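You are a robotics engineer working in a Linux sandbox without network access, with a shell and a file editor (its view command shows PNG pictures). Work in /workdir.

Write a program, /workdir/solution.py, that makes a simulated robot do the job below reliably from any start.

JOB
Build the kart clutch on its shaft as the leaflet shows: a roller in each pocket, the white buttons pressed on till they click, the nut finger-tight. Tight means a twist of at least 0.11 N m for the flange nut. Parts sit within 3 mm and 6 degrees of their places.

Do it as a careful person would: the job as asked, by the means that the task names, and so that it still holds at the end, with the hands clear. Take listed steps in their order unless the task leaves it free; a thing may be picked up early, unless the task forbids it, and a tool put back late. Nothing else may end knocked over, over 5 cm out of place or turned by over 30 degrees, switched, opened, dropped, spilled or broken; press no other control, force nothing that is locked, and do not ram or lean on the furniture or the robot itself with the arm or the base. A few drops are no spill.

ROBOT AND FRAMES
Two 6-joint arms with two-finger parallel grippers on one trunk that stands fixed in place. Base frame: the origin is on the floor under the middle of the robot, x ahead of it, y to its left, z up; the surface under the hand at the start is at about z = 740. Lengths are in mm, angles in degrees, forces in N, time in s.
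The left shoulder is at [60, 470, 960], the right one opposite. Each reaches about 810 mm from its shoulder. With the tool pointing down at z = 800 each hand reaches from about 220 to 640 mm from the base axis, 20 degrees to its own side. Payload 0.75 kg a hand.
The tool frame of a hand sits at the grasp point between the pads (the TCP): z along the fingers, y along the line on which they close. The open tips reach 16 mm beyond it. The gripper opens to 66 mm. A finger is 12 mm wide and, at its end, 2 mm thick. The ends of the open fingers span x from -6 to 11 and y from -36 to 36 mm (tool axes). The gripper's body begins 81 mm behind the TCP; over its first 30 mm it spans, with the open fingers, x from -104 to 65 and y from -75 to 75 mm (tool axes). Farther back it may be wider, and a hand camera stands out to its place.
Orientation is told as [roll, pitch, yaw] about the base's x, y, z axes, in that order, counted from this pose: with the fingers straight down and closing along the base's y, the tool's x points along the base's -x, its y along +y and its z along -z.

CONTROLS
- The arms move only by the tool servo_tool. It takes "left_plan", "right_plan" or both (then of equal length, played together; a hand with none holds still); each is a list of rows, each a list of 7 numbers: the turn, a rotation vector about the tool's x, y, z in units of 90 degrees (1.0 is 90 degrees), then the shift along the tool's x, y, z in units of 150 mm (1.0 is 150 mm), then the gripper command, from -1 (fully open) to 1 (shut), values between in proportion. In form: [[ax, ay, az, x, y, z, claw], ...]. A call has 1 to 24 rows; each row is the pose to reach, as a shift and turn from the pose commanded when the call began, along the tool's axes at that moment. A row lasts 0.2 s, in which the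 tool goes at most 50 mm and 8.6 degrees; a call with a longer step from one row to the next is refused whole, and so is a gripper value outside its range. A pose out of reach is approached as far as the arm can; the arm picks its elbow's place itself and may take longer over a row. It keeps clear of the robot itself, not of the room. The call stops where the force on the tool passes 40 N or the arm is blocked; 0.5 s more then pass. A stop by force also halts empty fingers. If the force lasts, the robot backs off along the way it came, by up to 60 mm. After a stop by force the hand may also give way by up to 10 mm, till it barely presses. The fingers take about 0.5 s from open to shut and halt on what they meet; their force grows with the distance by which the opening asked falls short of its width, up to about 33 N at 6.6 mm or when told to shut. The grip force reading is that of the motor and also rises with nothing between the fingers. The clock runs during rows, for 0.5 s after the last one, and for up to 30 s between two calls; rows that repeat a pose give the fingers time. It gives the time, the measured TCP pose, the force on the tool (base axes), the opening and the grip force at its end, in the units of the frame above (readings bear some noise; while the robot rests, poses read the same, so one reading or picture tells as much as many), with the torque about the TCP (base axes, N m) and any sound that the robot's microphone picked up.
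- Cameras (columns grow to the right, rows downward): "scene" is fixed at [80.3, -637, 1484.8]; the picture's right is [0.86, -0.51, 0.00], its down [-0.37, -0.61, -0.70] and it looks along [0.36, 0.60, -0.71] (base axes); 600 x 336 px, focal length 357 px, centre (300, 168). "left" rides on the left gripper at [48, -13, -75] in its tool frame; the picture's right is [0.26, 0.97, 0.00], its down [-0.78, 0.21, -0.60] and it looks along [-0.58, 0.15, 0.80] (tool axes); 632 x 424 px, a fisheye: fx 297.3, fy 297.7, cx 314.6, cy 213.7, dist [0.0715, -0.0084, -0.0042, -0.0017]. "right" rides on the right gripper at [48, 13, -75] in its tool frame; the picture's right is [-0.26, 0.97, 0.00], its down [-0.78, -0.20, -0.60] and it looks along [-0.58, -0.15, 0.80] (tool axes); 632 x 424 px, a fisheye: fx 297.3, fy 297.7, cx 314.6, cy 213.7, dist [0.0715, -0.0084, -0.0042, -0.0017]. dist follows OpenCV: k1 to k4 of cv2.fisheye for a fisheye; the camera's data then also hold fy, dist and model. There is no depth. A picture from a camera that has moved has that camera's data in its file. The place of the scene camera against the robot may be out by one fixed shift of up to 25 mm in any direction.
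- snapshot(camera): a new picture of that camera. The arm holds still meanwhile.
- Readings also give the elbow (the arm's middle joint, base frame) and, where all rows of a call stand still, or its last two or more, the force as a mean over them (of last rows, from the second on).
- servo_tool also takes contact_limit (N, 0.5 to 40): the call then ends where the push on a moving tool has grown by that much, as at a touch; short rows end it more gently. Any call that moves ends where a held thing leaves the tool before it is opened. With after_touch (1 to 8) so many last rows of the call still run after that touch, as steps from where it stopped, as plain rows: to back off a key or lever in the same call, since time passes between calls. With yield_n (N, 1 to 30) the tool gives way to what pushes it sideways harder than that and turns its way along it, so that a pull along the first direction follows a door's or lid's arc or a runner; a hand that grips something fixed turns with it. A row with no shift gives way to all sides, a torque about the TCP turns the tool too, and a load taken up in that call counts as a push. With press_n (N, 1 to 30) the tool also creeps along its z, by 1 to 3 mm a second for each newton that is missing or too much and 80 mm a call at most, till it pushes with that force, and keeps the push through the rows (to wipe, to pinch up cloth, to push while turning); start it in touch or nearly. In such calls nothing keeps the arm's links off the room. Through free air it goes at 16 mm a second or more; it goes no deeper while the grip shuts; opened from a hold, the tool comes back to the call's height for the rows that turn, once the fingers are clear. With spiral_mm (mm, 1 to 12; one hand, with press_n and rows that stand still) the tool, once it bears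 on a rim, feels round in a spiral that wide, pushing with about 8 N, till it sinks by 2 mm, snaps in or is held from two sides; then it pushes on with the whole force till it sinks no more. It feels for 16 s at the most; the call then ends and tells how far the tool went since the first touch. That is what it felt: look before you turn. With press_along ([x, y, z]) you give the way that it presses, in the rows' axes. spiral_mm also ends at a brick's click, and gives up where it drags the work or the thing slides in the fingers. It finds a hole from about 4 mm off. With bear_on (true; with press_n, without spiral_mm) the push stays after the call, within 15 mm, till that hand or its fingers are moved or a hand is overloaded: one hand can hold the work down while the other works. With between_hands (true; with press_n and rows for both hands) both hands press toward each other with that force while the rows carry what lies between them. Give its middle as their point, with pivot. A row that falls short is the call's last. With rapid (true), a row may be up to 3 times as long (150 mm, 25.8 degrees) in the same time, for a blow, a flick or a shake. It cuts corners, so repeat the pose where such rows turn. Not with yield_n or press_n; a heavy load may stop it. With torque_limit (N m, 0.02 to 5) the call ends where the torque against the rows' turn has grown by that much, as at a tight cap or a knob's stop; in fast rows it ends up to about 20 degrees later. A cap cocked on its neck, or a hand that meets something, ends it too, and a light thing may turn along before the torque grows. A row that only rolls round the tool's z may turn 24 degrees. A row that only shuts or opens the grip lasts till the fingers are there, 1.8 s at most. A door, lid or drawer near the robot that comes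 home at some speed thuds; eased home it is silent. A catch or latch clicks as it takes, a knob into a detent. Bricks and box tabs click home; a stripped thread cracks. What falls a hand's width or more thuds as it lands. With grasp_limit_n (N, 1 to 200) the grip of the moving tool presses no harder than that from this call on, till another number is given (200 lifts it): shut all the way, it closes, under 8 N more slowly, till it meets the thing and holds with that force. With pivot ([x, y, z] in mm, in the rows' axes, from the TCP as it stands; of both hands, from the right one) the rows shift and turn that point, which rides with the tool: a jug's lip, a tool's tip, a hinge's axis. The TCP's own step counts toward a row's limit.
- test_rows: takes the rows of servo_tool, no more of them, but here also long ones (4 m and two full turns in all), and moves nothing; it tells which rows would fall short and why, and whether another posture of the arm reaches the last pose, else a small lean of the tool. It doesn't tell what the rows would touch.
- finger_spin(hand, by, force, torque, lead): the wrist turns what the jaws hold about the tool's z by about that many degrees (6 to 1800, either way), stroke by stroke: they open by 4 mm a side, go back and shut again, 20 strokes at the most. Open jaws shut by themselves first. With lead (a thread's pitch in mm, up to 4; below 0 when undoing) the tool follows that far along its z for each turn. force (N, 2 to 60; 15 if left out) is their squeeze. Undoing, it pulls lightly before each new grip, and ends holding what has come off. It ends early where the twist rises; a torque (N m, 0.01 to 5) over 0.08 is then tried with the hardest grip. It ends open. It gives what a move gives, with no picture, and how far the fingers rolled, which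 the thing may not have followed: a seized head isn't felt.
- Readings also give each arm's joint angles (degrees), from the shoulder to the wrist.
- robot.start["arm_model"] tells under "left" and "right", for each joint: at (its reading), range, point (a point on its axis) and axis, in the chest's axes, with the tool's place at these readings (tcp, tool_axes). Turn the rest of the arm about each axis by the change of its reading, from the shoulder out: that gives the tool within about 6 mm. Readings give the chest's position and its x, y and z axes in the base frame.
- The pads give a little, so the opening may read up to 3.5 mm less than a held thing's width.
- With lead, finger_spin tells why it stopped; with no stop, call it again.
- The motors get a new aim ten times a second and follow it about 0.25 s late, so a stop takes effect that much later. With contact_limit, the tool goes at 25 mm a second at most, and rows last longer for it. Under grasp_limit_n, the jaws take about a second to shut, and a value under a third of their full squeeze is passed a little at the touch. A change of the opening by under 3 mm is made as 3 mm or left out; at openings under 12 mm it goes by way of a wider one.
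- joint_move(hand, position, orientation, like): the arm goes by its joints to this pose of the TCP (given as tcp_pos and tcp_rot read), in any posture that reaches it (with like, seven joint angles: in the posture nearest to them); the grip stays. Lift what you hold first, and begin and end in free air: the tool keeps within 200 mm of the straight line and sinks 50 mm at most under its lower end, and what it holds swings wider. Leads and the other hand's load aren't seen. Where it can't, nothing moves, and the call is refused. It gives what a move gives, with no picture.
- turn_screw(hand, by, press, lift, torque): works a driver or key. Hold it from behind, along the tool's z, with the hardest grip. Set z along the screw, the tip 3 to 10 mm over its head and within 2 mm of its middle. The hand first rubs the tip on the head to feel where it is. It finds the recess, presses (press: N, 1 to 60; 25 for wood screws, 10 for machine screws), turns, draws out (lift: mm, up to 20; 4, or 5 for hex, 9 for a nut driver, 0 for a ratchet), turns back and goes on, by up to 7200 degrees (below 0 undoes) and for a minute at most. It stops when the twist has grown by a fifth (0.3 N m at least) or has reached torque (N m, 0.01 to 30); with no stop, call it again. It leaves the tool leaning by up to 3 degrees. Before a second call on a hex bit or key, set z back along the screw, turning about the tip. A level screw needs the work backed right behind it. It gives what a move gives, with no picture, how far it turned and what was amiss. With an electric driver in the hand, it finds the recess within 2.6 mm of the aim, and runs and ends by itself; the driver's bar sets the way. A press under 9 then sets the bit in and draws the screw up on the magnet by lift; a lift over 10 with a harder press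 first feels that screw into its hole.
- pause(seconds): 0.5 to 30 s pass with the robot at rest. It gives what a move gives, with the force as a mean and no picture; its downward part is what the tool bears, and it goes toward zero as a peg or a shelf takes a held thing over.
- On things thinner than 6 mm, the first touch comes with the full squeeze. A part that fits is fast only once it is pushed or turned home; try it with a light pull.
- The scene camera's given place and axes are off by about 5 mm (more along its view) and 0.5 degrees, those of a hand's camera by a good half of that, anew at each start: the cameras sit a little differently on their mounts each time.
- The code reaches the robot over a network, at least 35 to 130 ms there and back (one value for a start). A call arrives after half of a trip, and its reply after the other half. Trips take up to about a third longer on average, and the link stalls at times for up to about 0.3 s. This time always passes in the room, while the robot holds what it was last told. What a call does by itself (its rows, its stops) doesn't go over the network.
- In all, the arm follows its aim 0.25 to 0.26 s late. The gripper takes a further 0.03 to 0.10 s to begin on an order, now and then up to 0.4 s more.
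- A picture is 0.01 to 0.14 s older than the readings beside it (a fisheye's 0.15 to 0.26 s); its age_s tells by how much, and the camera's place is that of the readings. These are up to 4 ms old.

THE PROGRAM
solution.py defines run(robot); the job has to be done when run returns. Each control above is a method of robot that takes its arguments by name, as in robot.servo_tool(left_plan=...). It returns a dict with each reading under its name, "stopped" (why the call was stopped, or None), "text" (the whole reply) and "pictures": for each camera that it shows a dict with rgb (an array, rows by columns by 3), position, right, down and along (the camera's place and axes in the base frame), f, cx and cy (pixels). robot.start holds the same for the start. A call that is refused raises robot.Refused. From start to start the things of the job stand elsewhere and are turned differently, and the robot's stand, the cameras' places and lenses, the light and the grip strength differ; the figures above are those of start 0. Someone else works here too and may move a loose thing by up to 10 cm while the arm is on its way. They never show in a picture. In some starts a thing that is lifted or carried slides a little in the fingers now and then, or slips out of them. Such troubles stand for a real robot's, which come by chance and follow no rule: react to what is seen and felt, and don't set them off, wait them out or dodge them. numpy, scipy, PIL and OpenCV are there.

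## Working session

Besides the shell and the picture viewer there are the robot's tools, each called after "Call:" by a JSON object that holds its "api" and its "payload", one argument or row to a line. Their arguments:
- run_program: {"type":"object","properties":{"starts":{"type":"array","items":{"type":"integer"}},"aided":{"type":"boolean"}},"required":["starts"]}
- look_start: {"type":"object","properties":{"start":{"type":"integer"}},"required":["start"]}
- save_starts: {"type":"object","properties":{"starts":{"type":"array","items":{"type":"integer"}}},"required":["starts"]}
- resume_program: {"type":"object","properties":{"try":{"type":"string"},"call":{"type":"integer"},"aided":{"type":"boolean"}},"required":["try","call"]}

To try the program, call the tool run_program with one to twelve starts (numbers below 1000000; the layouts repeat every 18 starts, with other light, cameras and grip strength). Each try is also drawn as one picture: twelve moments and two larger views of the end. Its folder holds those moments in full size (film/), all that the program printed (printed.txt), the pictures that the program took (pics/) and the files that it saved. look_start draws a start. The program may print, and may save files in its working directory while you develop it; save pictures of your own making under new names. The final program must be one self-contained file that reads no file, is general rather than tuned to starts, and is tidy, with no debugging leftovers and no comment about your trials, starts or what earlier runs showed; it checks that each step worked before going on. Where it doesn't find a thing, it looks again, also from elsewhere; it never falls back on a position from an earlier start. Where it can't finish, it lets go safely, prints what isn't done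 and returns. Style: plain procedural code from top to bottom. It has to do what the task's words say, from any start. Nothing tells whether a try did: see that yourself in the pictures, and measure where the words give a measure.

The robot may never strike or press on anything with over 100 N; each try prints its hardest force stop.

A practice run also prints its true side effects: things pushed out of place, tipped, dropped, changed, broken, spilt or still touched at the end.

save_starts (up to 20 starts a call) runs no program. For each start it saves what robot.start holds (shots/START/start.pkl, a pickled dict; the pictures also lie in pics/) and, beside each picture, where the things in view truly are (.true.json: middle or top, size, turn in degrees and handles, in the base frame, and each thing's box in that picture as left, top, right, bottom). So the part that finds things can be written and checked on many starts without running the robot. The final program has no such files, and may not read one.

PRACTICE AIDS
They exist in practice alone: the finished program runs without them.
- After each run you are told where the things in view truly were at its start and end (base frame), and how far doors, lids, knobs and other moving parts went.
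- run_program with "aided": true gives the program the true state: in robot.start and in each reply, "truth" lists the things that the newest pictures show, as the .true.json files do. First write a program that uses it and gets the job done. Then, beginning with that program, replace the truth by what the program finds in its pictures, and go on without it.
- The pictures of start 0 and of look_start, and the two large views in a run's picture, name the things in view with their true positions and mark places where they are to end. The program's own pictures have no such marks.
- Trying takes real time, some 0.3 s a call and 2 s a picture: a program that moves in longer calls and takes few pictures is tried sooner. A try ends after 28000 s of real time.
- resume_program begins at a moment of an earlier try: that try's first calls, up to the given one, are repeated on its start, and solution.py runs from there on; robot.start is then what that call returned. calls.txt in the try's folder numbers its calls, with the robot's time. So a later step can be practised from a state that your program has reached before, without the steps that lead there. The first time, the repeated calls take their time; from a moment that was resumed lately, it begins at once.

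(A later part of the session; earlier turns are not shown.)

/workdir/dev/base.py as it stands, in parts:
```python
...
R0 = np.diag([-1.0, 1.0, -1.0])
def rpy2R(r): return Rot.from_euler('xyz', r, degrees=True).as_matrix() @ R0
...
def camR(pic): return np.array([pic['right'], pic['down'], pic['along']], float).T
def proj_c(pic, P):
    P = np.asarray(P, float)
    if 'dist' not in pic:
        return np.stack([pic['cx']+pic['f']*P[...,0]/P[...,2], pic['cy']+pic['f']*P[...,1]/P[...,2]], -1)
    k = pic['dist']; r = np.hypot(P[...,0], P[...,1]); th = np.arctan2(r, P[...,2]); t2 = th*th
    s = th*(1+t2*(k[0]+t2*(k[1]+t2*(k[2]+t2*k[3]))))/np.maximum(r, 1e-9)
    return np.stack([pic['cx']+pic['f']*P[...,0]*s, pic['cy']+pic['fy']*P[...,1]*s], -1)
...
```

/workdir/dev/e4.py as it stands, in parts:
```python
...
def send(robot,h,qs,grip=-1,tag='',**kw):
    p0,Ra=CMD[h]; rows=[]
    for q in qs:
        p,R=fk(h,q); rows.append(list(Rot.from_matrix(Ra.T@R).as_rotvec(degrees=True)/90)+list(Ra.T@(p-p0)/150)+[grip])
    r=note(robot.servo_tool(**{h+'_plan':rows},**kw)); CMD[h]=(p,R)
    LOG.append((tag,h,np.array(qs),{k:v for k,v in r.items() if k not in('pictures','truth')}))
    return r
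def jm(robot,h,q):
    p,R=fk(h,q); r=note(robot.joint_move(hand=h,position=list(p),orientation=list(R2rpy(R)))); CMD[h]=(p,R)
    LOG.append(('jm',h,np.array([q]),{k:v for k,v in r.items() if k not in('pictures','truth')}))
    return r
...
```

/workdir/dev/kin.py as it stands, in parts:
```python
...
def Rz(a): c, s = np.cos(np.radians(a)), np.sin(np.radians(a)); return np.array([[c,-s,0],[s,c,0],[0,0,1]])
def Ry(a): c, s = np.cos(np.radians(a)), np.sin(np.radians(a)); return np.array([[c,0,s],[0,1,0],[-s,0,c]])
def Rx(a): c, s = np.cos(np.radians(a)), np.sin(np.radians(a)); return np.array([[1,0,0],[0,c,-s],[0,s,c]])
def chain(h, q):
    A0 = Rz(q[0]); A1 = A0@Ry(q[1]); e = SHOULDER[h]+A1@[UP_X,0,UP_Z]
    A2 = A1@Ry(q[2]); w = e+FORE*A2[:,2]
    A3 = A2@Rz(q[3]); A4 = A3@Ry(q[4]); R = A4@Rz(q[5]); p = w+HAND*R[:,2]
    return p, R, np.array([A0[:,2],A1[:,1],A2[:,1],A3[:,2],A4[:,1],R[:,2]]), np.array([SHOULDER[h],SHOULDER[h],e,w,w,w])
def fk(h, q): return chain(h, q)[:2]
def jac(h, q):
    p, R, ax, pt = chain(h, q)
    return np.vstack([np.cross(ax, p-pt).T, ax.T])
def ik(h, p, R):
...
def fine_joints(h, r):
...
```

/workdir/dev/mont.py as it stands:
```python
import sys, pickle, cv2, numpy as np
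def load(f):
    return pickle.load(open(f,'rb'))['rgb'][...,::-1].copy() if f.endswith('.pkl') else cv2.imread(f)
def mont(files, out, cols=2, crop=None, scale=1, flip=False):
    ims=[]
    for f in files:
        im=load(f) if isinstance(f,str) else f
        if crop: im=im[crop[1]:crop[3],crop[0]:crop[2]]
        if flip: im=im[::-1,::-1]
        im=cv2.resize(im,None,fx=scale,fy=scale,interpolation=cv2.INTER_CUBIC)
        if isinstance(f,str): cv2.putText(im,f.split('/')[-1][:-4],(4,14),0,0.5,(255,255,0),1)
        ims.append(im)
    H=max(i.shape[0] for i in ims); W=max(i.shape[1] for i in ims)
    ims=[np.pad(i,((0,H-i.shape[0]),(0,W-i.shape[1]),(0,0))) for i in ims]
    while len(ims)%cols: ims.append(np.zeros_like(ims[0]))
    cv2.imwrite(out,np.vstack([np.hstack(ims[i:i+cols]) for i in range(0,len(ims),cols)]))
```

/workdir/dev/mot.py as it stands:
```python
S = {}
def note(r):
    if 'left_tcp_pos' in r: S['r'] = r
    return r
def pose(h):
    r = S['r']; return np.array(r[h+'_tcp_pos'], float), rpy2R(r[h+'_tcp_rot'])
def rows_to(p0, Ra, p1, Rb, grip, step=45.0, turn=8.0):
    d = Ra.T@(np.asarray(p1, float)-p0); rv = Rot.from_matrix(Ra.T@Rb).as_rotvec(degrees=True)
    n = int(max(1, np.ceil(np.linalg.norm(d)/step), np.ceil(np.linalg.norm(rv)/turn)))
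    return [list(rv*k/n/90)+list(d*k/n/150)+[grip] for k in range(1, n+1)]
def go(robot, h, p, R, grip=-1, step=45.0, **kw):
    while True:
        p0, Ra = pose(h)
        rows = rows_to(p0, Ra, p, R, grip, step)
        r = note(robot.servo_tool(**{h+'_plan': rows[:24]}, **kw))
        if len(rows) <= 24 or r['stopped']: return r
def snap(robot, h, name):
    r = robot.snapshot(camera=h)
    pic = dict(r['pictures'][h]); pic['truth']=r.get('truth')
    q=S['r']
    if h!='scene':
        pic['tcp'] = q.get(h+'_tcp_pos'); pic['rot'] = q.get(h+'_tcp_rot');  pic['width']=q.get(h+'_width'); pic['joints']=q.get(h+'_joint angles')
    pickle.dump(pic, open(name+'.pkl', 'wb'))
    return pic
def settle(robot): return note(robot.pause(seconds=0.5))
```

```bash
cd /workdir; cat > /tmp/t.py <<'EOF'
exec(open('dev/base.py').read()); exec(open('dev/kin.py').read())
import matplotlib
EOF
python3 /tmp/t.py; cat > /tmp/t.py <<'EOF'
exec(open('dev/base.py').read()); exec(open('dev/kin.py').read())
L=pickle.load(open('runs/008_start0/log.pkl','rb'))
np.set_printoptions(precision=2,suppress=True,linewidth=150)
for h in ('right',):
    E=[];T=[];Q=[];tags=[]
    for tag,hh,qs,r in L:
        if hh!=h or tag=='jm': continue
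        q=fine_joints(h,r); J=jac(h,q); J[:3]/=1000
        tau=J.T@np.r_[r[h+'_contact_force'],r[h+'_ft_torque']]
        E.append(q-qs[-1]);T.append(tau);Q.append(q);tags.append(tag)
    E=np.array(E);T=np.array(T);Q=np.array(Q)
    for j in range(6):
        A=np.c_[E[:,j],np.ones(len(E))]; c=np.linalg.lstsq(A,T[:,j],rcond=None)[0]
        print(h,j,'K Nm/rad %.1f  zero-force e %.2f resid %.3f'%(np.degrees(c[0]),-c[1]/c[0],np.std(A@c-T[:,j])))
    for i in range(1,30): print(Q[i]-Q[i-1],E[i],T[i])
EOF
python3 /tmp/t.py
```

```text
right 0 K Nm/rad 9.8  zero-force e 0.40 resid 0.249
right 1 K Nm/rad 29.8  zero-force e 0.82 resid 0.537
right 2 K Nm/rad 68.0  zero-force e 0.41 resid 0.893
right 3 K Nm/rad 6.2  zero-force e 0.33 resid 0.099
right 4 K Nm/rad 69.9  zero-force e 0.13 resid 0.628
right 5 K Nm/rad 7.4  zero-force e 0.02 resid 0.029
[-0.01  0.47  0.89  2.76  0.22 -3.48] [-0.24  0.49 -0.03 -0.01  0.25  0.12] [-0.38 -1.02 -0.64 -0.16 -0.08  0.06]
[ 0.38 -0.34  1.09 -2.11 -0.22  1.69] [-0.35  1.82  0.31  0.16 -0.11 -0.35] [ 0.13  0.56 -1.34  0.03 -1.37 -0.06]
[-0.51 -0.03 -2.02 -0.44 -0.42  0.5 ] [ 0.25  0.86  1.1  -0.13  0.05 -0.27] [-0.13  0.33  0.86 -0.05  0.56 -0.03]
[ 0.01  0.05  2.62  2.64  0.28 -0.01] [-0.38  1.   -0.16 -0.06  0.28 -0.29] [ 0.11 -0.31  0.13 -0.04  0.21 -0.07]
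[ 0.01  0.02 -2.89 -0.77 -0.54 -0.77] [-0.52  1.    0.4  -0.05  0.22  0.3 ] [-0.05  0.24  0.69 -0.01  0.5   0.05]
[-0.02  0.95  2.42 -0.84  0.09 -0.4 ] [-0.13  0.75 -0.38  0.21  0.17 -0.15] [ 0.01 -0.51 -0.61  0.07 -0.22  0.06]
[ 0.01 -0.09 -0.94  1.19 -1.04  1.06] [-0.33  1.99  0.85 -0.2   0.16 -0.29] [-0.12  1.61  0.75 -0.14 -0.15 -0.1 ]
[-0.6  -0.04  1.31 -1.53  1.46 -1.61] [ 0.09  0.76  0.58  0.23 -0.33  0.36] [-0.02 -0.17 -0.77  0.08 -0.59  0.04]
[-0.   -0.63 -0.39  1.49 -1.86 -0.36] [-0.42  1.77  1.53  0.04 -0.26  0.03] [-0.01  0.51  0.03 -0.04 -0.19  0.01]
[ 0.1  -0.05 -2.19 -0.53  0.72  1.78] [-0.45  1.61  0.79  0.16  0.26 -0.67] [-0.29  1.38  1.4  -0.09  0.51 -0.05]
[ 0.01  0.7   0.27 -1.41  0.8   1.28] [-0.03  0.53 -0.04  0.17  0.07 -0.4 ] [-0.71 -0.94 -0.95 -0.28 -0.35 -0.03]
[ 0.07  0.01  0.84  0.83 -0.27  0.43] [-0.44  0.51  0.25  0.04 -0.18 -0.25] [-0.3  -0.8  -0.45 -0.17 -0.02 -0.02]
[ 1.09  0.03  0.68  0.12  0.17 -0.42] [-0.37  1.73 -0.1  -0.05  0.27  0.17] [ 0.3  -0.45 -1.52  0.09 -1.03  0.03]
[-0.36 -0.02  0.21  1.16 -1.49 -0.19] [ 0.34  1.05  0.3  -0.2   0.03  0.21] [ 0.08 -0.33 -0.18  0.02 -0.01  0.03]
[ 0.47  0.15 -2.31 -0.11  2.6   0.58] [-0.21  0.64  0.79 -0.11  0.03 -0.12] [-0.4   0.88  2.21 -0.18  1.41 -0.07]
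[-1.05  0.09  2.57 -0.18 -1.39 -2.47] [ 0.29  0.72 -0.14 -0.16  0.14  0.31] [-0.08 -0.24 -0.02 -0.03  0.08  0.04]
[ 0.89  0.02 -1.59 -0.62 -0.08  2.48] [-0.12  0.85  0.77  0.07  0.17 -0.01] [-0.25  0.24  1.44 -0.1   1.07 -0.05]
[-1.12 -0.01  0.62 -1.61  0.79 -3.22] [ 0.28  1.31 -0.01 -0.01  0.13  0.43] [-0.45 -0.3  -1.23 -0.11 -0.88  0.07]
[ 0.95 -0.    1.48  0.04  0.17  0.02] [-0.2   1.83  0.21 -0.08 -0.07  0.25] [-0.26  0.01 -1.58 -0.1  -1.29  0.06]
[-0.38 -0.03 -0.    1.46 -1.41  0.09] [ 0.24  2.01  0.06 -0.11  0.27 -0.36] [ 0.61  0.23 -0.84  0.18 -0.74 -0.04]
[ 0.71 -0.26 -3.07 -0.76  1.15  1.54] [-0.14  2.24  0.35 -0.04  0.44 -0.08] [ 0.07  0.49 -0.31  0.   -0.5  -0.08]
[-0.04 -0.04  0.79  0.18  0.1   0.27] [-0.02  1.39  0.49 -0.23 -0.16 -0.1 ] [ 0.21 -0.23 -1.55  0.01 -1.15 -0.05]
[ 0.04 -0.07  1.    0.78  0.07 -1.72] [-0.28  1.78  0.43  0.   -0.18  0.11] [-0.44 -0.05 -1.7  -0.16 -1.37  0.04]
[-0.48  0.01 -1.4   0.43 -1.    2.24] [ 0.35  0.49  1.07 -0.25  0.12 -0.39] [-0.15  0.79  1.84 -0.14  1.18 -0.04]
[-0.72 -0.   -0.03 -0.11 -0.71  0.  ] [ 0.43  1.8   0.9   0.15 -0.17  0.12] [ 0.06 -0.03 -0.82  0.05 -0.64 -0.01]
[ 1.18 -0.64  2.81 -1.99  0.43 -0.84] [-0.25  1.73  0.56 -0.05 -0.06  0.38] [ 0.04  0.13 -1.22  0.09 -1.11  0.06]
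[-0.26  0.48  0.02  0.68 -0.23  0.83] [ 0.4   0.17  0.94 -0.12  0.04 -0.53] [ 0.07  0.18  0.93 -0.05  0.71 -0.07]
[ 0.15 -0.02 -1.41  1.91  0.03 -1.72] [-0.24  1.27  1.26 -0.27 -0.06  0.47] [-0.39  1.03  1.33 -0.14  0.57  0.06]
[-0.02 -0.01  0.09  0.13  2.17  1.24] [-0.26  0.53  0.05 -0.03  0.28 -0.55] [ 0.05 -0.8  -0.67 -0.03 -0.16 -0.06]Traceback (most recent call last):
  File "/tmp/t.py", line 2, in <module>
    import matplotlib
ModuleNotFoundError: No module named 'matplotlib'
```

```bash
cd /workdir; cat > dev/e5.py <<'EOF'
def run(robot):
    note(robot.start); rng=np.random.default_rng(1)
    h,o='right','left'
    jm(robot,o,ik(o,[250,400,1000],rpy2R([0,0,0])))
    k=0
    while k<26:
        p=np.array([rng.uniform(280,540),rng.uniform(-450,50),rng.uniform(890,960)])
        az=np.degrees(np.arctan2(p[1]+470,p[0]-60))
        R=Rz(az)@Ry(rng.uniform(-25,30))@Rx(rng.uniform(-20,20))@Rz(rng.uniform(-120,120))@R0
        q=ik(h,p,R)
        if q is None or q[1]>65 or q[4]>120: continue
        try: r=jm(robot,h,q)
        except robot.Refused as e: print(e); continue
        r=settle(robot); pic=snap(robot,h,'p%02d'%k); pic['q']=fine_joints(h,r); pic['h']=h; pickle.dump(pic,open('p%02d.pkl'%k,'wb')); k+=1
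    q=ik(h,[400,-200,900],rpy2R([0,10,30])); jm(robot,h,q)
    for j in range(6):
        for s in (1,-1):
            d=np.zeros(6); d[j]=4*s
            send(robot,h,[q+d*a for a in (.3,.6,1,1,1,.8,.6,.4,.2,.1,0,0)]); r=settle(robot)
            pic=snap(robot,h,'p%02d'%k); pic['q']=fine_joints(h,r); pic['h']=h; pickle.dump(pic,open('p%02d.pkl'%k,'wb')); k+=1
EOF
(cat dev/base.py dev/mot.py dev/kin.py; sed '/^def run/,$d' dev/e4.py; cat dev/e5.py) > solution.py
```

```text
(no output)
```

Call:
{"api": "run_program", "payload": {
  "starts": [0,22]
}}

```text
start 0: the program ran to its end; ended at 132 s after 116 calls; force stops 0; side effects: none; picture: runs/009_start0/film.png
truly, at the start (base frame, mm): shaft spacer middle [565.0, 206.0, 745.0], turned 155.0 degrees; fixed sheave middle [253.0, -58.0, 769.0], turned -47.0 degrees; idler bushing middle [452.0, 67.0, 747.0], turned -117.0 degrees; sliding sheave middle [469.0, 318.0, 756.0], turned -55.0 degrees; roller weight middle [433.0, -200.0, 757.0], turned -7.0 degrees; roller weight middle [427.0, -241.0, 757.0], turned -7.0 degrees; roller weight middle [422.0, -283.0, 757.0], turned -7.0 degrees; roller weight middle [482.0, -206.0, 757.0], turned -7.0 degrees; roller weight middle [477.0, -248.0, 757.0], turned -7.0 degrees; roller weight middle [472.0, -289.0, 757.0], turned -7.0 degrees; ramp plate middle [237.0, -206.0, 748.0], turned 169.0 degrees; thick washer middle [446.0, -411.0, 742.0], turned 103.0 degrees; slide button middle [593.0, -258.0, 746.0], turned 70.0 degrees; slide button middle [585.0, -22.0, 746.0], turned 57.0 degrees; slide button middle [316.0, -399.0, 746.0], turned -26.0 degrees; flange nut middle [590.0, -80.0, 747.0], turned -24.0 degrees
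truly, at the end (base frame, mm): shaft spacer middle [565.0, 206.0, 745.0], turned 155.0 degrees; fixed sheave middle [253.0, -58.0, 769.0], turned -47.0 degrees; idler bushing middle [452.0, 67.0, 747.0], turned -117.0 degrees; sliding sheave middle [469.0, 318.0, 756.0], turned -55.0 degrees; roller weight middle [433.0, -200.0, 757.0], turned -7.0 degrees; roller weight middle [427.0, -241.0, 757.0], turned -7.0 degrees; roller weight middle [422.0, -283.0, 757.0], turned -7.0 degrees; roller weight middle [482.0, -206.0, 757.0], turned -7.0 degrees; roller weight middle [477.0, -248.0, 757.0], turned -7.0 degrees; roller weight middle [472.0, -289.0, 757.0], turned -7.0 degrees; ramp plate middle [237.0, -206.0, 748.0], turned 169.0 degrees; thick washer middle [446.0, -411.0, 742.0], turned 103.0 degrees; slide button middle [593.0, -258.0, 746.0], turned 70.0 degrees; slide button middle [585.0, -22.0, 746.0], turned 57.0 degrees; slide button middle [316.0, -399.0, 746.0], turned -26.0 degrees; flange nut middle [590.0, -80.0, 747.0], turned -24.0 degrees

start 22: the program ran to its end; ended at 135 s after 116 calls; force stops 0; side effects: none; picture: runs/009_start22/film.png
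truly, at the start (base frame, mm): shaft spacer middle [439.0, 174.0, 745.0], turned 156.0 degrees; fixed sheave middle [253.0, -49.0, 769.0], turned 3.0 degrees; idler bushing middle [460.0, 104.0, 747.0], turned 147.0 degrees; sliding sheave middle [487.0, 340.0, 756.0], turned -64.0 degrees; roller weight middle [444.0, -197.0, 757.0], turned -27.0 degrees; roller weight middle [424.0, -234.0, 757.0], turned -27.0 degrees; roller weight middle [405.0, -272.0, 757.0], turned -27.0 degrees; roller weight middle [488.0, -220.0, 757.0], turned -27.0 degrees; roller weight middle [469.0, -257.0, 757.0], turned -27.0 degrees; roller weight middle [450.0, -295.0, 757.0], turned -27.0 degrees; ramp plate middle [453.0, -532.0, 748.0], turned -35.0 degrees; thick washer middle [255.0, -284.0, 742.0], turned -98.0 degrees; slide button middle [296.0, -156.0, 746.0], turned -17.0 degrees; slide button middle [383.0, -429.0, 746.0], turned 174.0 degrees; slide button middle [581.0, -296.0, 746.0], turned -174.0 degrees; flange nut middle [605.0, -65.0, 747.0], turned 165.0 degrees
truly, at the end (base frame, mm): shaft spacer middle [439.0, 174.0, 745.0], turned 156.0 degrees; fixed sheave middle [253.0, -49.0, 769.0], turned 3.0 degrees; idler bushing middle [460.0, 104.0, 747.0], turned 147.0 degrees; sliding sheave middle [487.0, 340.0, 756.0], turned -64.0 degrees; roller weight middle [444.0, -197.0, 757.0], turned -27.0 degrees; roller weight middle [424.0, -234.0, 757.0], turned -27.0 degrees; roller weight middle [405.0, -272.0, 757.0], turned -27.0 degrees; roller weight middle [488.0, -220.0, 757.0], turned -27.0 degrees; roller weight middle [469.0, -257.0, 757.0], turned -27.0 degrees; roller weight middle [450.0, -295.0, 757.0], turned -27.0 degrees; ramp plate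 middle [453.0, -532.0, 748.0], turned -35.0 degrees; thick washer middle [255.0, -284.0, 742.0], turned -98.0 degrees; slide button middle [296.0, -156.0, 746.0], turned -17.0 degrees; slide button middle [383.0, -429.0, 746.0], turned 174.0 degrees; flange nut middle [605.0, -65.0, 747.0], turned 165.0 degrees; roller rest middle [447.0, -246.0, 746.0], turned -117.0 degrees
```

```bash
cd /workdir; ls -la --time-style=full-iso runs/ | tail -3;  ls -la --time-style=full-iso runs/009*/pics | sed -n '4p;$p'; ls -la --time-style=full-iso runs/010*/pics | sed -n '4p;$p'
```

```text
drwxr-xr-x  4 agent agent 4096 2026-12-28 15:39:54.180269098 +0000 008_start0
drwxr-xr-x  4 agent agent 4096 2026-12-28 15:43:07.004276145 +0000 009_start0
drwxr-xr-x  4 agent agent 4096 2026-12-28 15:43:02.888275995 +0000 009_start22
drwxr-xr-x 4 agent agent   4096 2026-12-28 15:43:07.004276145 +0000 ..
-rw-r--r-- 1 agent agent 401806 1970-01-01 00:00:00.000000000 +0000 137_right.pngls: cannot access 'runs/010*/pics': No such file or directory
```

```bash
cd /workdir
python3 -c "
import sys; sys.path.insert(0,'dev')
from mont import *
d='runs/009_start22/'
mont([d+'p%02d.pkl'%k for k in range(0,24,2)],'/tmp/a.png',cols=3,scale=0.66)
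"
```

```text
(no output)
```

View /tmp/a.png

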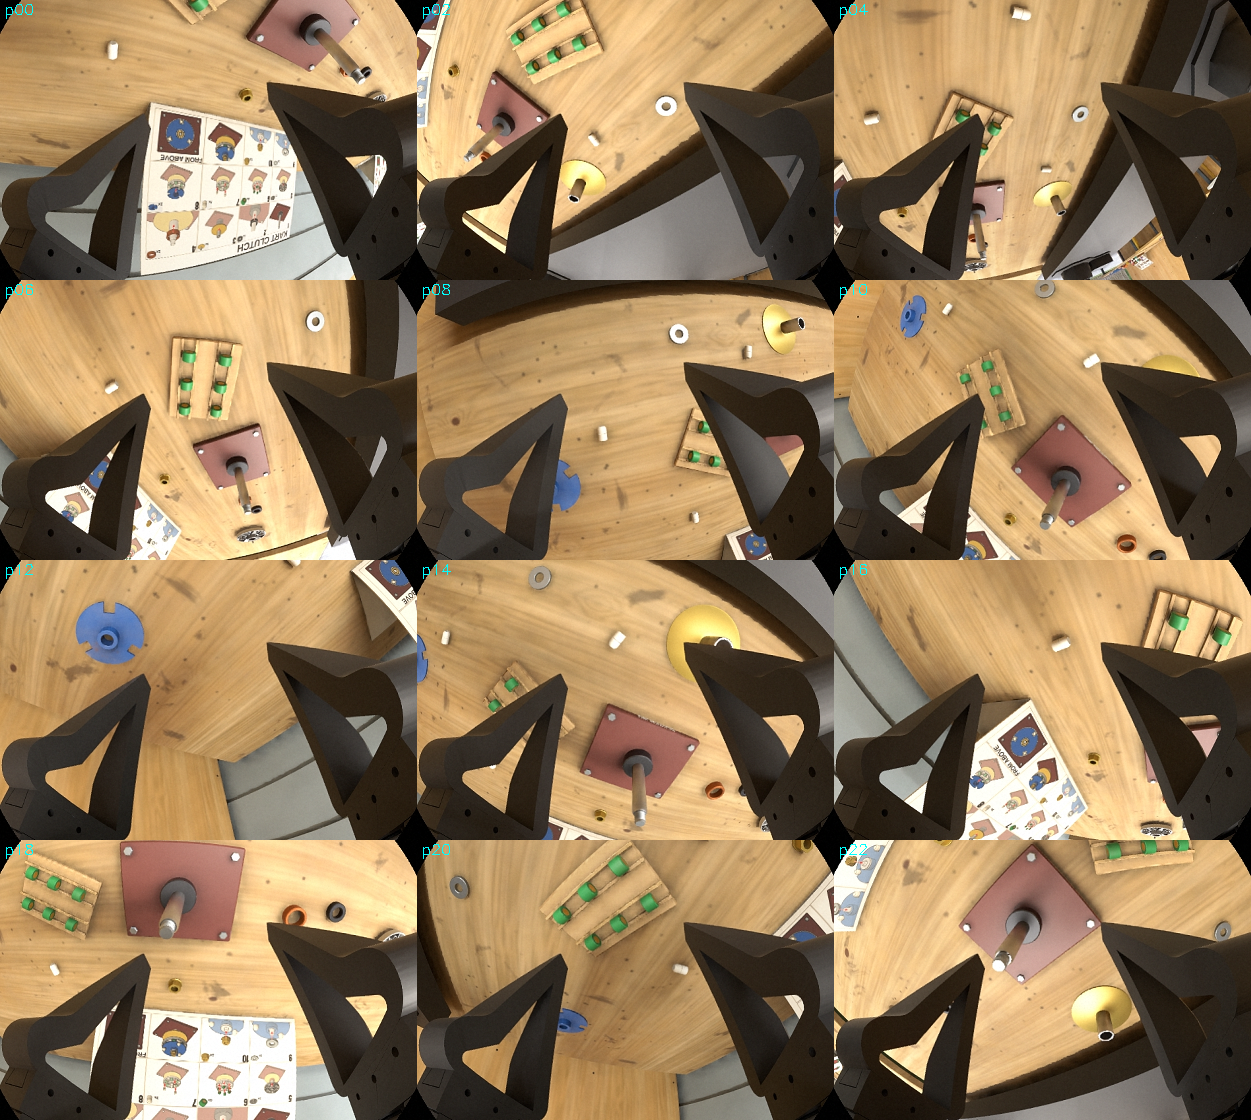

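```bash
cd /workdir; cat > dev/sfm.py <<'EOF'
exec(open('/workdir/dev/base.py').read()); exec(open('/workdir/dev/kin.py').read())
import glob, sys
from scipy.optimize import least_squares
from scipy.sparse import lil_matrix
np.set_printoptions(precision=2,suppress=True,linewidth=170)
X0,X1,Y0,Y1,RES=150,720,-650,350,1.0
gx,gy=np.meshgrid(np.arange(X0,X1,RES),np.arange(Y0,Y1,RES),indexing='ij')
G=np.dstack([gx,gy,np.full_like(gx,740)])
def ortho(pic,C,Rc,fm):
    Pc=(G-C)@Rc; uv=proj_c(pic,Pc).astype(np.float32)
    im=cv2.remap(pic['rgb'],uv[...,0],uv[...,1],cv2.INTER_LINEAR)
    ok=cv2.remap(fm,uv[...,0],uv[...,1],cv2.INTER_NEAREST)>0
    d=np.linalg.norm(Pc,axis=2); ok&=((C[2]-740)/d>0.5)&(d<520)
    return im,ok
def load(d):
    pics=[pickle.load(open(f,'rb')) for f in sorted(glob.glob(d+'/p[0-9][0-9].pkl'))]
    mx=np.percentile(np.array([p['rgb'].max(2) for p in pics]),85,axis=0)
    fm=cv2.erode((mx>125).astype(np.uint8),np.ones((9,9)))
    return pics,fm
def feats(pics,fm,poses):
    sift=cv2.SIFT_create(contrastThreshold=0.012,edgeThreshold=6); F=[]
    for p,(C,Rc) in zip(pics,poses):
        im,ok=ortho(p,C,Rc,fm); g=np.log(im.astype(np.float32).mean(2)+8)
        w=ok.astype(np.float32); bg=cv2.GaussianBlur(g*w,(0,0),14)/(cv2.GaussianBlur(w,(0,0),14)+1e-4)
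        g8=np.clip(128+300*cv2.GaussianBlur((g-bg)*w,(0,0),0.8),0,255).astype(np.uint8)
        f=im.astype(float)+1; c=f/f.sum(2,keepdims=True); med=np.median(c[ok],0)
        wood=(np.linalg.norm(cv2.GaussianBlur(c,(0,0),1)-med,axis=2)<0.06)&ok
        m=cv2.erode(wood.astype(np.uint8),np.ones((11,11)))
        kp=[k for k in sift.detect(g8,m) if k.size<14]
        seen={}
        for k in kp: k.angle=0; seen[k.pt]=k
        kp,de=sift.compute(g8,list(seen.values()))
        P=np.array([[X0+k.pt[1]*RES-.25,Y0+k.pt[0]*RES-.25,740] for k in kp]); d=(P-C)@Rc
        F.append((P,d/np.linalg.norm(d,axis=1)[:,None],de))
    return F
def match(F,rad,thr):
    M=[]
    for i in range(len(F)):
        for j in range(i):
            a,b=F[i],F[j]
            D=np.linalg.norm(a[0][:,None]-b[0][None],axis=2)
            E=np.sqrt(np.maximum((a[2]**2).sum(1)[:,None]+(b[2]**2).sum(1)[None]-2*a[2]@b[2].T,0))+1e4*(D>rad)
            k=E.argmin(1); e=np.sort(E,1); ok=(e[:,0]<300)&(e[:,0]<0.85*e[:,1])&(E.argmin(0)[k]==np.arange(len(k)))
            ia=np.nonzero(ok)[0]; ib=k[ok]
            if len(ia)<10: continue
            H,inl=cv2.findHomography(a[0][ia,:2],b[0][ib,:2],cv2.RANSAC,thr)
            if H is None or inl.sum()<10: continue
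            inl=inl.ravel()>0
            M.append((i,j,a[1][ia[inl]],b[1][ib[inl]]))
    return M
def hit(C,Rc,d):
    w=d@Rc.T; t=(740-C[2])/w[:,2]; return C+w*t[:,None],t
def ba(poses0,poses,M):
    n=len(poses)
    def un(x): return [(poses[i][0]+x[6*i:6*i+3],Rot.from_rotvec(x[6*i+3:6*i+6],degrees=True).as_matrix()@poses[i][1]) for i in range(n)]
    def res(x):
        ps=un(x); o=[]
        for i,j,a,b in M:
            A,ta=hit(*ps[i],a); B,tb=hit(*ps[j],b); o.append(((A-B)[:,:2]*(600/(ta+tb))[:,None]).ravel())
        o.append(np.array([ps[i][0]-poses0[i][0] for i in range(n)]).ravel()/20)
        return np.concatenate(o)
    m=len(res(np.zeros(6*n))); Sp=lil_matrix((m,6*n),dtype=int); r=0
    for i,j,a,b in M: Sp[r:r+2*len(a),6*i:6*i+6]=1; Sp[r:r+2*len(a),6*j:6*j+6]=1; r+=2*len(a)
    for i in range(n): Sp[r+3*i:r+3*i+3,6*i:6*i+3]=1
    from scipy.optimize._numdiff import approx_derivative
    x=np.zeros(6*n)
    for it in range(8):
        J=approx_derivative(res,x,method='2-point',sparsity=Sp); e=res(x); w=1/(1+(e/(3 if it<3 else 0.7))**2); w[r:]=1
        Jw=J.multiply(w[:,None]).tocsr(); x=x-np.linalg.solve((J.T@Jw).toarray()+1e-4*np.eye(6*n),Jw.T@e)
    print('matches',sum(len(m[2]) for m in M),'med res',np.median(abs(res(x))))
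    return un(x)
if __name__=='__main__':
    d=sys.argv[1]; pics,fm=load(d)
    p0=[(np.array(p['position']),camR(p)) for p in pics]; poses=p0
    for rad,thr in ((60,2.5),(8,1.2)):
        M=match(feats(pics,fm,poses),rad,thr); poses=ba(p0,poses,M)
    cnt=[sum(len(m[2]) for m in M if i in m[:2]) for i in range(len(pics))]
    pickle.dump((poses,cnt),open('/workdir/dev/poses_'+d.split('/')[-1]+'.pkl','wb'))
    for i,p in enumerate(pics):
        print(i,cnt[i],np.round(p['q']),poses[i][0]-p0[i][0],Rot.from_matrix(poses[i][1]@p0[i][1].T).as_rotvec(degrees=True))
EOF
time python3 dev/sfm.py runs/009_start22; python3 dev/sfm.py runs/009_start0 | head -2
```

```text
matches 41853 med res 0.2924013975690922
matches 33083 med res 0.2281863454015497
0 1043 [ 23.  16.  99.  17.  45. -26.] [ 0.35 -0.34  0.58] [ 0.44 -0.99  1.83]
1 1114 [ 59.  36.  68. -15.  79.  31.] [-0.47 -0.81  1.35] [0.33 1.08 2.33]
2 1082 [  30.   -9.  125.   -1.   56. -114.] [-0.82  1.6  -0.47] [0.75 0.19 2.14]
3 1352 [  43.   54.   32.  -14.   87. -108.] [-1.73  1.1  -0.91] [0.32 0.91 2.52]
4 1130 [  11.   18.   94.    4.   87. -103.] [ 0.4   2.07 -1.4 ] [ 2.1  -0.01  1.96]
5 711 [ 47.  -3. 126.  11.  38. -97.] [-0.28  0.98  0.69] [ 0.62 -0.3   1.91]
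6 1710 [ 22.  14.  95.   1.  76. -61.] [ 0.49  0.93 -0.78] [1.41 0.15 2.27]
7 649 [ 63.  49.  40. -12. 111. -72.] [-0.41  0.44 -0.88] [0.86 1.96 2.33]
8 1759 [  5.   6. 111.  11.  89.  -1.] [ 1.43 -0.26 -0.33] [ 2.04 -0.76  1.8 ]
9 819 [ -3.   4. 113.  11.  80.  42.] [ 0.75 -0.72  0.66] [ 1.55 -0.88  1.98]
10 2142 [ 56.  39.  60. -12. 111.   5.] [ 0.88  0.1  -0.09] [1.19 1.98 2.06]
11 915 [  24.   20.   94.   11.   46. -111.] [-0.23  1.12  0.09] [ 0.44 -0.45  2.05]
12 1332 [ 10.  10. 102.  -7.  53.  50.] [-1.28 -0.62  0.46] [ 0.16 -0.18  2.08]
13 1511 [ 21.   5. 118. -20.  36.  41.] [-0.44 -0.34  0.46] [-0.25  0.    1.81]
14 2016 [51. 26. 83.  5. 87. 14.] [0.72 0.19 0.86] [1.52 0.88 2.11]
15 1805 [36. 40. 53.  2. 82. 72.] [-1.37 -1.86  1.37] [0.74 0.05 2.48]
16 792 [ 21.  22.  95. -16.  46. -47.] [-0.38  0.68 -0.69] [0.25 0.16 2.03]
17 1395 [  9.  15. 100.   7.  65.   4.] [0.73 0.04 0.2 ] [ 0.96 -0.58  2.06]
18 1366 [50. 47. 41. -2. 89. 32.] [-0.5  -0.84  0.98] [0.68 0.3  2.53]
19 1284 [ 32. -11. 134. -10.  51.  -6.] [0.49 1.05 0.33] [0.56 0.24 2.07]
20 1503 [ 38.  31.  78. -11.  75.  96.] [-1.87 -0.53  0.78] [0.53 0.8  2.23]
21 343 [  41.   19.   99.   -4.   84. -111.] [-0.76 -0.29 -1.48] [2.07 1.43 1.61]
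22 1079 [  45.   32.   71.   -5.   71. -103.] [-1.2   0.91 -0.42] [0.73 0.62 2.34]
23 618 [60. 50. 36.  6. 91. 26.] [-0.1  -1.48  1.8 ] [1.02 0.32 2.56]
24 1363 [32. 23. 96. 20. 69. 35.] [ 0.7  -1.19  1.16] [ 1.55 -0.43  1.88]
25 1304 [ 37.  49.  49. -17. 109.  47.] [-1.01 -0.95  0.69] [1.44 1.5  2.14]
26 2613 [38. 28. 84.  1. 79.  7.] [ 0.61 -0.23  0.33] [1.47 0.55 2.14]
27 2660 [37. 28. 84.  1. 79.  7.] [ 0.57 -0.03  0.66] [1.45 0.5  2.14]
28 2781 [37. 28. 84.  1. 80.  7.] [ 0.62 -0.12  0.3 ] [1.47 0.52 2.11]
29 2852 [38. 27. 84.  1. 79.  7.] [0.35 0.11 0.64] [1.39 0.46 2.16]
30 2728 [38. 27. 85.  1. 80.  7.] [ 0.42 -0.1   0.54] [1.44 0.49 2.14]
31 2936 [38. 27. 84.  1. 79.  7.] [ 0.43 -0.19  0.6 ] [1.42 0.46 2.17]
32 2826 [38. 27. 84.  1. 80.  7.] [0.51 0.23 0.4 ] [1.4  0.46 2.16]
33 2955 [38. 27. 84.  1. 79.  7.] [ 0.35 -0.18  0.56] [1.43 0.5  2.17]
34 2916 [38. 27. 84.  1. 79.  7.] [ 0.37 -0.24  0.52] [1.44 0.49 2.18]
35 2880 [38. 27. 84.  1. 79.  7.] [ 0.44 -0.16  0.31] [1.41 0.44 2.16]
36 2901 [38. 27. 84.  1. 80.  8.] [ 0.53 -0.02  0.63] [1.42 0.47 2.16]
37 2981 [38. 27. 84.  1. 80.  7.] [ 0.69 -0.02  0.39] [1.44 0.49 2.16]
matches 37378 med res 0.24670059584170198
matches 29038 med res 0.19559138226572603
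real	1m11.294s
user	1m32.922s
sys	0m3.114s
```

```bash
cd /workdir; cat > dev/fitk.py <<'EOF'
exec(open('/workdir/dev/sfm.py').read().split("if __name__")[0])
for d in ['009_start22','009_start0']:
    pics,fm=load('runs/'+d); poses,cnt=pickle.load(open('dev/poses_'+d+'.pkl','rb'))
    h='right'; idx=[i for i in range(28) if cnt[i]>500]
    R=rpy2R(pics[0]['rot']); mt=np.mean([rpy2R(p['rot']).T@(p['position']-np.array(p['tcp'])) for p in pics],0)
    mR=Rot.from_matrix([rpy2R(p['rot']).T@camR(p) for p in pics]).mean().as_matrix()
    print(mt,mR.T.round(4).tolist())
    def grav(q):
        p,R,ax,pt=chain(h,q); e=pt[2]; w=pt[3]; s=pt[0]
        ms=[((s+e)/2,1.2,1),((e+w)/2,1.0,2),(w,0.6,4),(w+R[:,2]*90,0.7,5)]
        return np.array([sum(np.cross(c-pt[j],[0,0,-9.8*m])@ax[j]/1000 for c,m,k in ms if k>=j) for j in range(6)])
    Gq=[grav(p['q']) for p in pics]
    def model(x,i):
        q=pics[i]['q']+x['off']+x['flex']*Gq[i]+x['gain']*pics[i]['q']/57.3
        p,R=fk(h,q); C=p+R@(mt+x['mt']); Rc=R@Rot.from_rotvec(x['mr'],degrees=True).as_matrix()@mR
        B=Rot.from_rotvec(x['br'],degrees=True).as_matrix(); c=np.array([400,-200,740])
        return (1+x['s'][0]/100)*B@(C-c)+c+x['bt'],B@Rc
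    full=dict(off=6,flex=6,gain=6,mt=3,mr=3,br=3,bt=3,s=1)
    base=[('bt',0),('bt',1),('br',2)]
    al=lambda k:[(k,i) for i in range(full[k])]
    for name,free in [('mount',al('mt')+al('mr')),('off',al('off')[1:]),('off+mount',al('off')[1:5]+al('mt')+al('mr')),('+flex',al('off')[1:5]+al('mt')+al('mr')+al('flex')[1:5]),('+base',al('off')[1:5]+al('mt')+al('mr')+[('br',0),('br',1),('bt',2)]),('all',al('off')[1:5]+al('mt')+al('mr')+al('flex')[1:5]+[('br',0),('br',1),('bt',2),('s',0)]+al('gain'))]:
        free=base+free
        def un(v):
            x={k:np.zeros(n) for k,n in full.items()}
            for (k,i),a in zip(free,v): x[k][i]=a
            return x
        def res(v):
            x=un(v); o=[]
            for i in idx:
                C,Rc=model(x,i); o+=list(C-poses[i][0])+list(4*Rot.from_matrix(Rc@poses[i][1].T).as_rotvec(degrees=True))
            return np.array(o)
        r=least_squares(res,np.zeros(len(free)))
        print(d,name,np.sqrt((r.fun.reshape(-1,6)**2).mean(0))/[1,1,1,4,4,4]); print('     ',{k:np.round(v,2).tolist() for k,v in un(r.x).items() if v.any()})
EOF
python3 dev/fitk.py
```

```text
[ 48.22  12.8  -74.55] [[-0.2568, 0.9665, -0.0009], [-0.7754, -0.2066, -0.5967], [-0.5769, -0.1526, 0.8025]]
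009_start22 mount [0.62 0.53 0.78 0.79 0.5  0.25]
      {'mt': [-0.71, -0.9, -0.34], 'mr': [-0.44, -0.41, -2.27], 'br': [0.0, 0.0, 0.01], 'bt': [-0.93, 0.1, 0.0]}
009_start22 off [1.16 0.77 0.48 0.16 0.14 0.08]
      {'off': [0.0, -0.01, -0.07, 1.08, -0.31, -2.6], 'br': [0.0, 0.0, -0.07], 'bt': [-0.43, -1.23, 0.0]}
009_start22 off+mount [0.45 0.37 0.42 0.05 0.05 0.06]
      {'off': [0.0, -0.04, 0.04, 1.11, -0.25, 0.0], 'mt': [-0.66, -1.39, -0.26], 'mr': [0.08, -0.24, -2.67], 'br': [0.0, 0.0, -0.1], 'bt': [-0.15, -1.7, 0.0]}
009_start22 +flex [0.36 0.33 0.37 0.05 0.06 0.06]
      {'off': [0.0, 0.29, -0.98, 1.11, -0.32, 0.0], 'flex': [0.0, -0.03, 0.21, -0.08, -0.23, 0.0], 'mt': [-0.64, -1.43, -0.61], 'mr': [0.08, -0.24, -2.7], 'br': [0.0, 0.0, -0.13], 'bt': [-0.34, -1.78, 0.0]}
009_start22 +base [0.34 0.37 0.24 0.04 0.05 0.04]
      {'off': [0.0, -0.14, -0.15, 1.01, -0.04, 0.0], 'mt': [-0.61, -1.4, -1.0], 'mr': [0.08, -0.23, -2.67], 'br': [0.06, 0.11, -0.12], 'bt': [-0.88, -1.35, -2.42]}
009_start22 all [0.23 0.24 0.18 0.04 0.05 0.03]
      {'off': [0.0, -0.02, -0.41, 0.97, -0.13, 0.0], 'flex': [0.0, -0.0, 0.05, -0.35, -0.19, 0.0], 'gain': [-0.03, 0.0, -0.0, -0.05, 0.01, -0.0], 'mt': [-0.53, -1.37, -1.35], 'mr': [0.08, -0.23, -2.67], 'br': [0.08, 0.14, -0.11], 'bt': [-1.43, -1.3, -1.57], 's': [-0.24]}
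[ 48.23  12.83 -74.45] [[-0.256, 0.9667, -0.0001], [-0.7756, -0.2054, -0.5968], [-0.577, -0.1527, 0.8024]]
009_start0 mount [2.58 3.24 1.29 0.73 1.07 0.18]
      {'mt': [1.35, 0.16, -1.4], 'mr': [0.05, 0.44, -1.18], 'br': [0.0, 0.0, -0.45], 'bt': [-0.08, 1.0, 0.0]}
009_start0 off [2.5  2.75 0.79 0.24 0.25 0.08]
      {'off': [0.0, -0.58, 0.88, 0.08, 1.12, -0.81], 'br': [0.0, 0.0, -0.09], 'bt': [3.87, 3.74, 0.0]}
009_start0 off+mount [1.95 2.49 0.51 0.09 0.12 0.09]
      {'off': [0.0, -0.3, 1.23, 0.13, 0.73, 0.0], 'mt': [0.91, 0.3, -4.04], 'mr': [0.1, -0.43, -0.88], 'br': [0.0, 0.0, -0.12], 'bt': [4.82, 3.4, 0.0]}
009_start0 +flex [1.47 2.16 0.92 0.11 0.17 0.13]
      {'off': [0.0, 0.33, -4.27, 0.11, 0.5, 0.0], 'flex': [0.0, -0.07, 1.17, -0.5, -0.37, 0.0], 'mt': [1.01, 0.06, -4.38], 'mr': [0.13, -0.35, -0.94], 'br': [0.0, 0.0, -0.19], 'bt': [4.97, 3.76, 0.0]}
009_start0 +base [1.55 2.25 0.9  0.06 0.11 0.1 ]
      {'off': [0.0, -1.06, 0.83, 0.44, 1.74, 0.0], 'mt': [1.16, 0.01, -6.71], 'mr': [0.07, -0.44, -1.0], 'br': [-0.36, -0.06, -0.13], 'bt': [6.19, 1.88, -10.76]}
009_start0 all [0.19 0.22 0.2  0.03 0.04 0.03]
      {'off': [0.0, 0.04, 0.63, 0.12, 1.24, 0.0], 'flex': [0.0, -0.01, -0.02, 0.0, -0.18, 0.0], 'gain': [-0.03, -0.0, -0.04, 0.14, 0.01, -0.0], 'mt': [2.42, 0.29, -7.78], 'mr': [0.07, -0.4, -1.07], 'br': [0.02, -0.13, -0.29], 'bt': [4.16, 1.72, 0.12], 's': [-2.24]}
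```

```bash
cd /workdir
cat > dev/survopt.py <<'EOF'
exec(open('/workdir/dev/sfm.py').read().split("if __name__")[0])
pics,fm=load('runs/009_start22'); pic=pics[0]
fm=cv2.erode(fm,np.ones((9,9)),borderValue=0)
mt=np.array([48.22,12.8,-74.5]); mR=np.array([[-0.2568,0.9665,-0.0009],[-0.7754,-0.2066,-0.5967],[-0.5769,-0.1526,0.8025]]).T
xs,ys=np.meshgrid(np.arange(180,721,20),np.arange(-660,41,20),indexing='ij'); P=np.c_[xs.ravel(),ys.ravel(),np.full(xs.size,745)]
P=P[np.hypot(P[:,0]-60,P[:,1]+470)<760]
def pose(v):
    x,y,z,t,r,w=v; az=np.degrees(np.arctan2(y+470,x-60))
    return np.array([x,y,z]),Rz(az)@Ry(t)@Rx(r)@Rz(w)@R0
def cov(v):
    p,R=pose(v); q=ik('right',p,R)
    if q is None or q[1]>60 or q[4]>118 or q[4]<30 or abs(q[5])>110 or abs(q[3])>30 or q[2]>150: return None
    C=p+R@mt; Pc=(P-C)@(R@mR); uv=np.round(proj_c(pic,Pc)).astype(int)
    ok=(uv[:,0]>=0)&(uv[:,0]<632)&(uv[:,1]>=0)&(uv[:,1]<424); ok[ok]=fm[uv[ok,1],uv[ok,0]]>0
    c=(C[2]-745)/np.linalg.norm(Pc,axis=1)
    return ok*np.clip((c-0.6)/0.25,0,1),q
rng=np.random.default_rng(0)
lo=np.array([260,-520,940,-20,-20,-100]); hi=np.array([560,-60,1000,35,20,100])
def score(cs):
    n=sum(c[0] for c in cs); Q=np.array([c[1] for c in cs])
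    ev=np.linalg.eigvalsh(np.cov((Q[:,1:]/[15,25,13,18,60])[:,[0,2,3,4]].T))
    return np.mean(1-np.exp(-n/1.0))+0.02*np.log(np.minimum(ev,1)).sum()
N=8
V=[];cs=[]
while len(V)<N:
    v=rng.uniform(lo,hi); c=cov(v)
    if c: V.append(v); cs.append(c)
best=score(cs)
for it in range(40000):
    i=rng.integers(N); v=np.clip(V[i]+rng.normal(size=6)*(hi-lo)*rng.choice([.03,.1,.4]),lo,hi); v=np.round(v/[10,10,10,5,5,10])*[10,10,10,5,5,10]; c=cov(v)
    if not c: continue
    s=score(cs[:i]+[c]+cs[i+1:])
    if s>best-0.002*(1-it/40000)*rng.random(): best=s; V[i]=v; cs[i]=c
n=sum(c[0] for c in cs); print(best,np.percentile(n,[0,2,10,50]))
import itertools
Q=np.array([c[1] for c in cs])
o=min(itertools.permutations(range(N)),key=lambda o:sum(np.abs((Q[a]-Q[b])*[1.3,1,1,1,1,1]).max() for a,b in zip(o,o[1:])))
for i in o: print(V[i],np.round(cs[i][1]))
EOF
python3 dev/survopt.py
```

```text
0.9477007903783465 [1.1  1.72 2.29 3.21]
[ 530. -150.  980.  -10.   20.  100.] [  27.   41.   46.   21.   86. -109.]
[ 540. -520. 1000.   -5.  -20.  100.] [  2.  23.  72. -21.  84. -89.]
[ 440. -470. 1000.   35.  -20.   10.] [  8.  28.  70. -17. 118. -12.]
[ 310. -360. 1000.   10.   20.  -20.] [ 11.  -7. 112.  17.  89.   7.]
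[ 430. -290. 1000.   30.   20.    0.] [ 18.  32.  62.  18. 117.   2.]
[ 470. -430. 1000.   30.   15.  -20.] [ -0.  32.  60.  14. 118.  21.]
[ 510.  -80. 1000.  -20.   15. -100.] [35. 38. 47. 17. 77. 90.]
[ 510.  -70. 1000.  -20.   15. -100.] [36. 40. 43. 17. 78. 91.]
```

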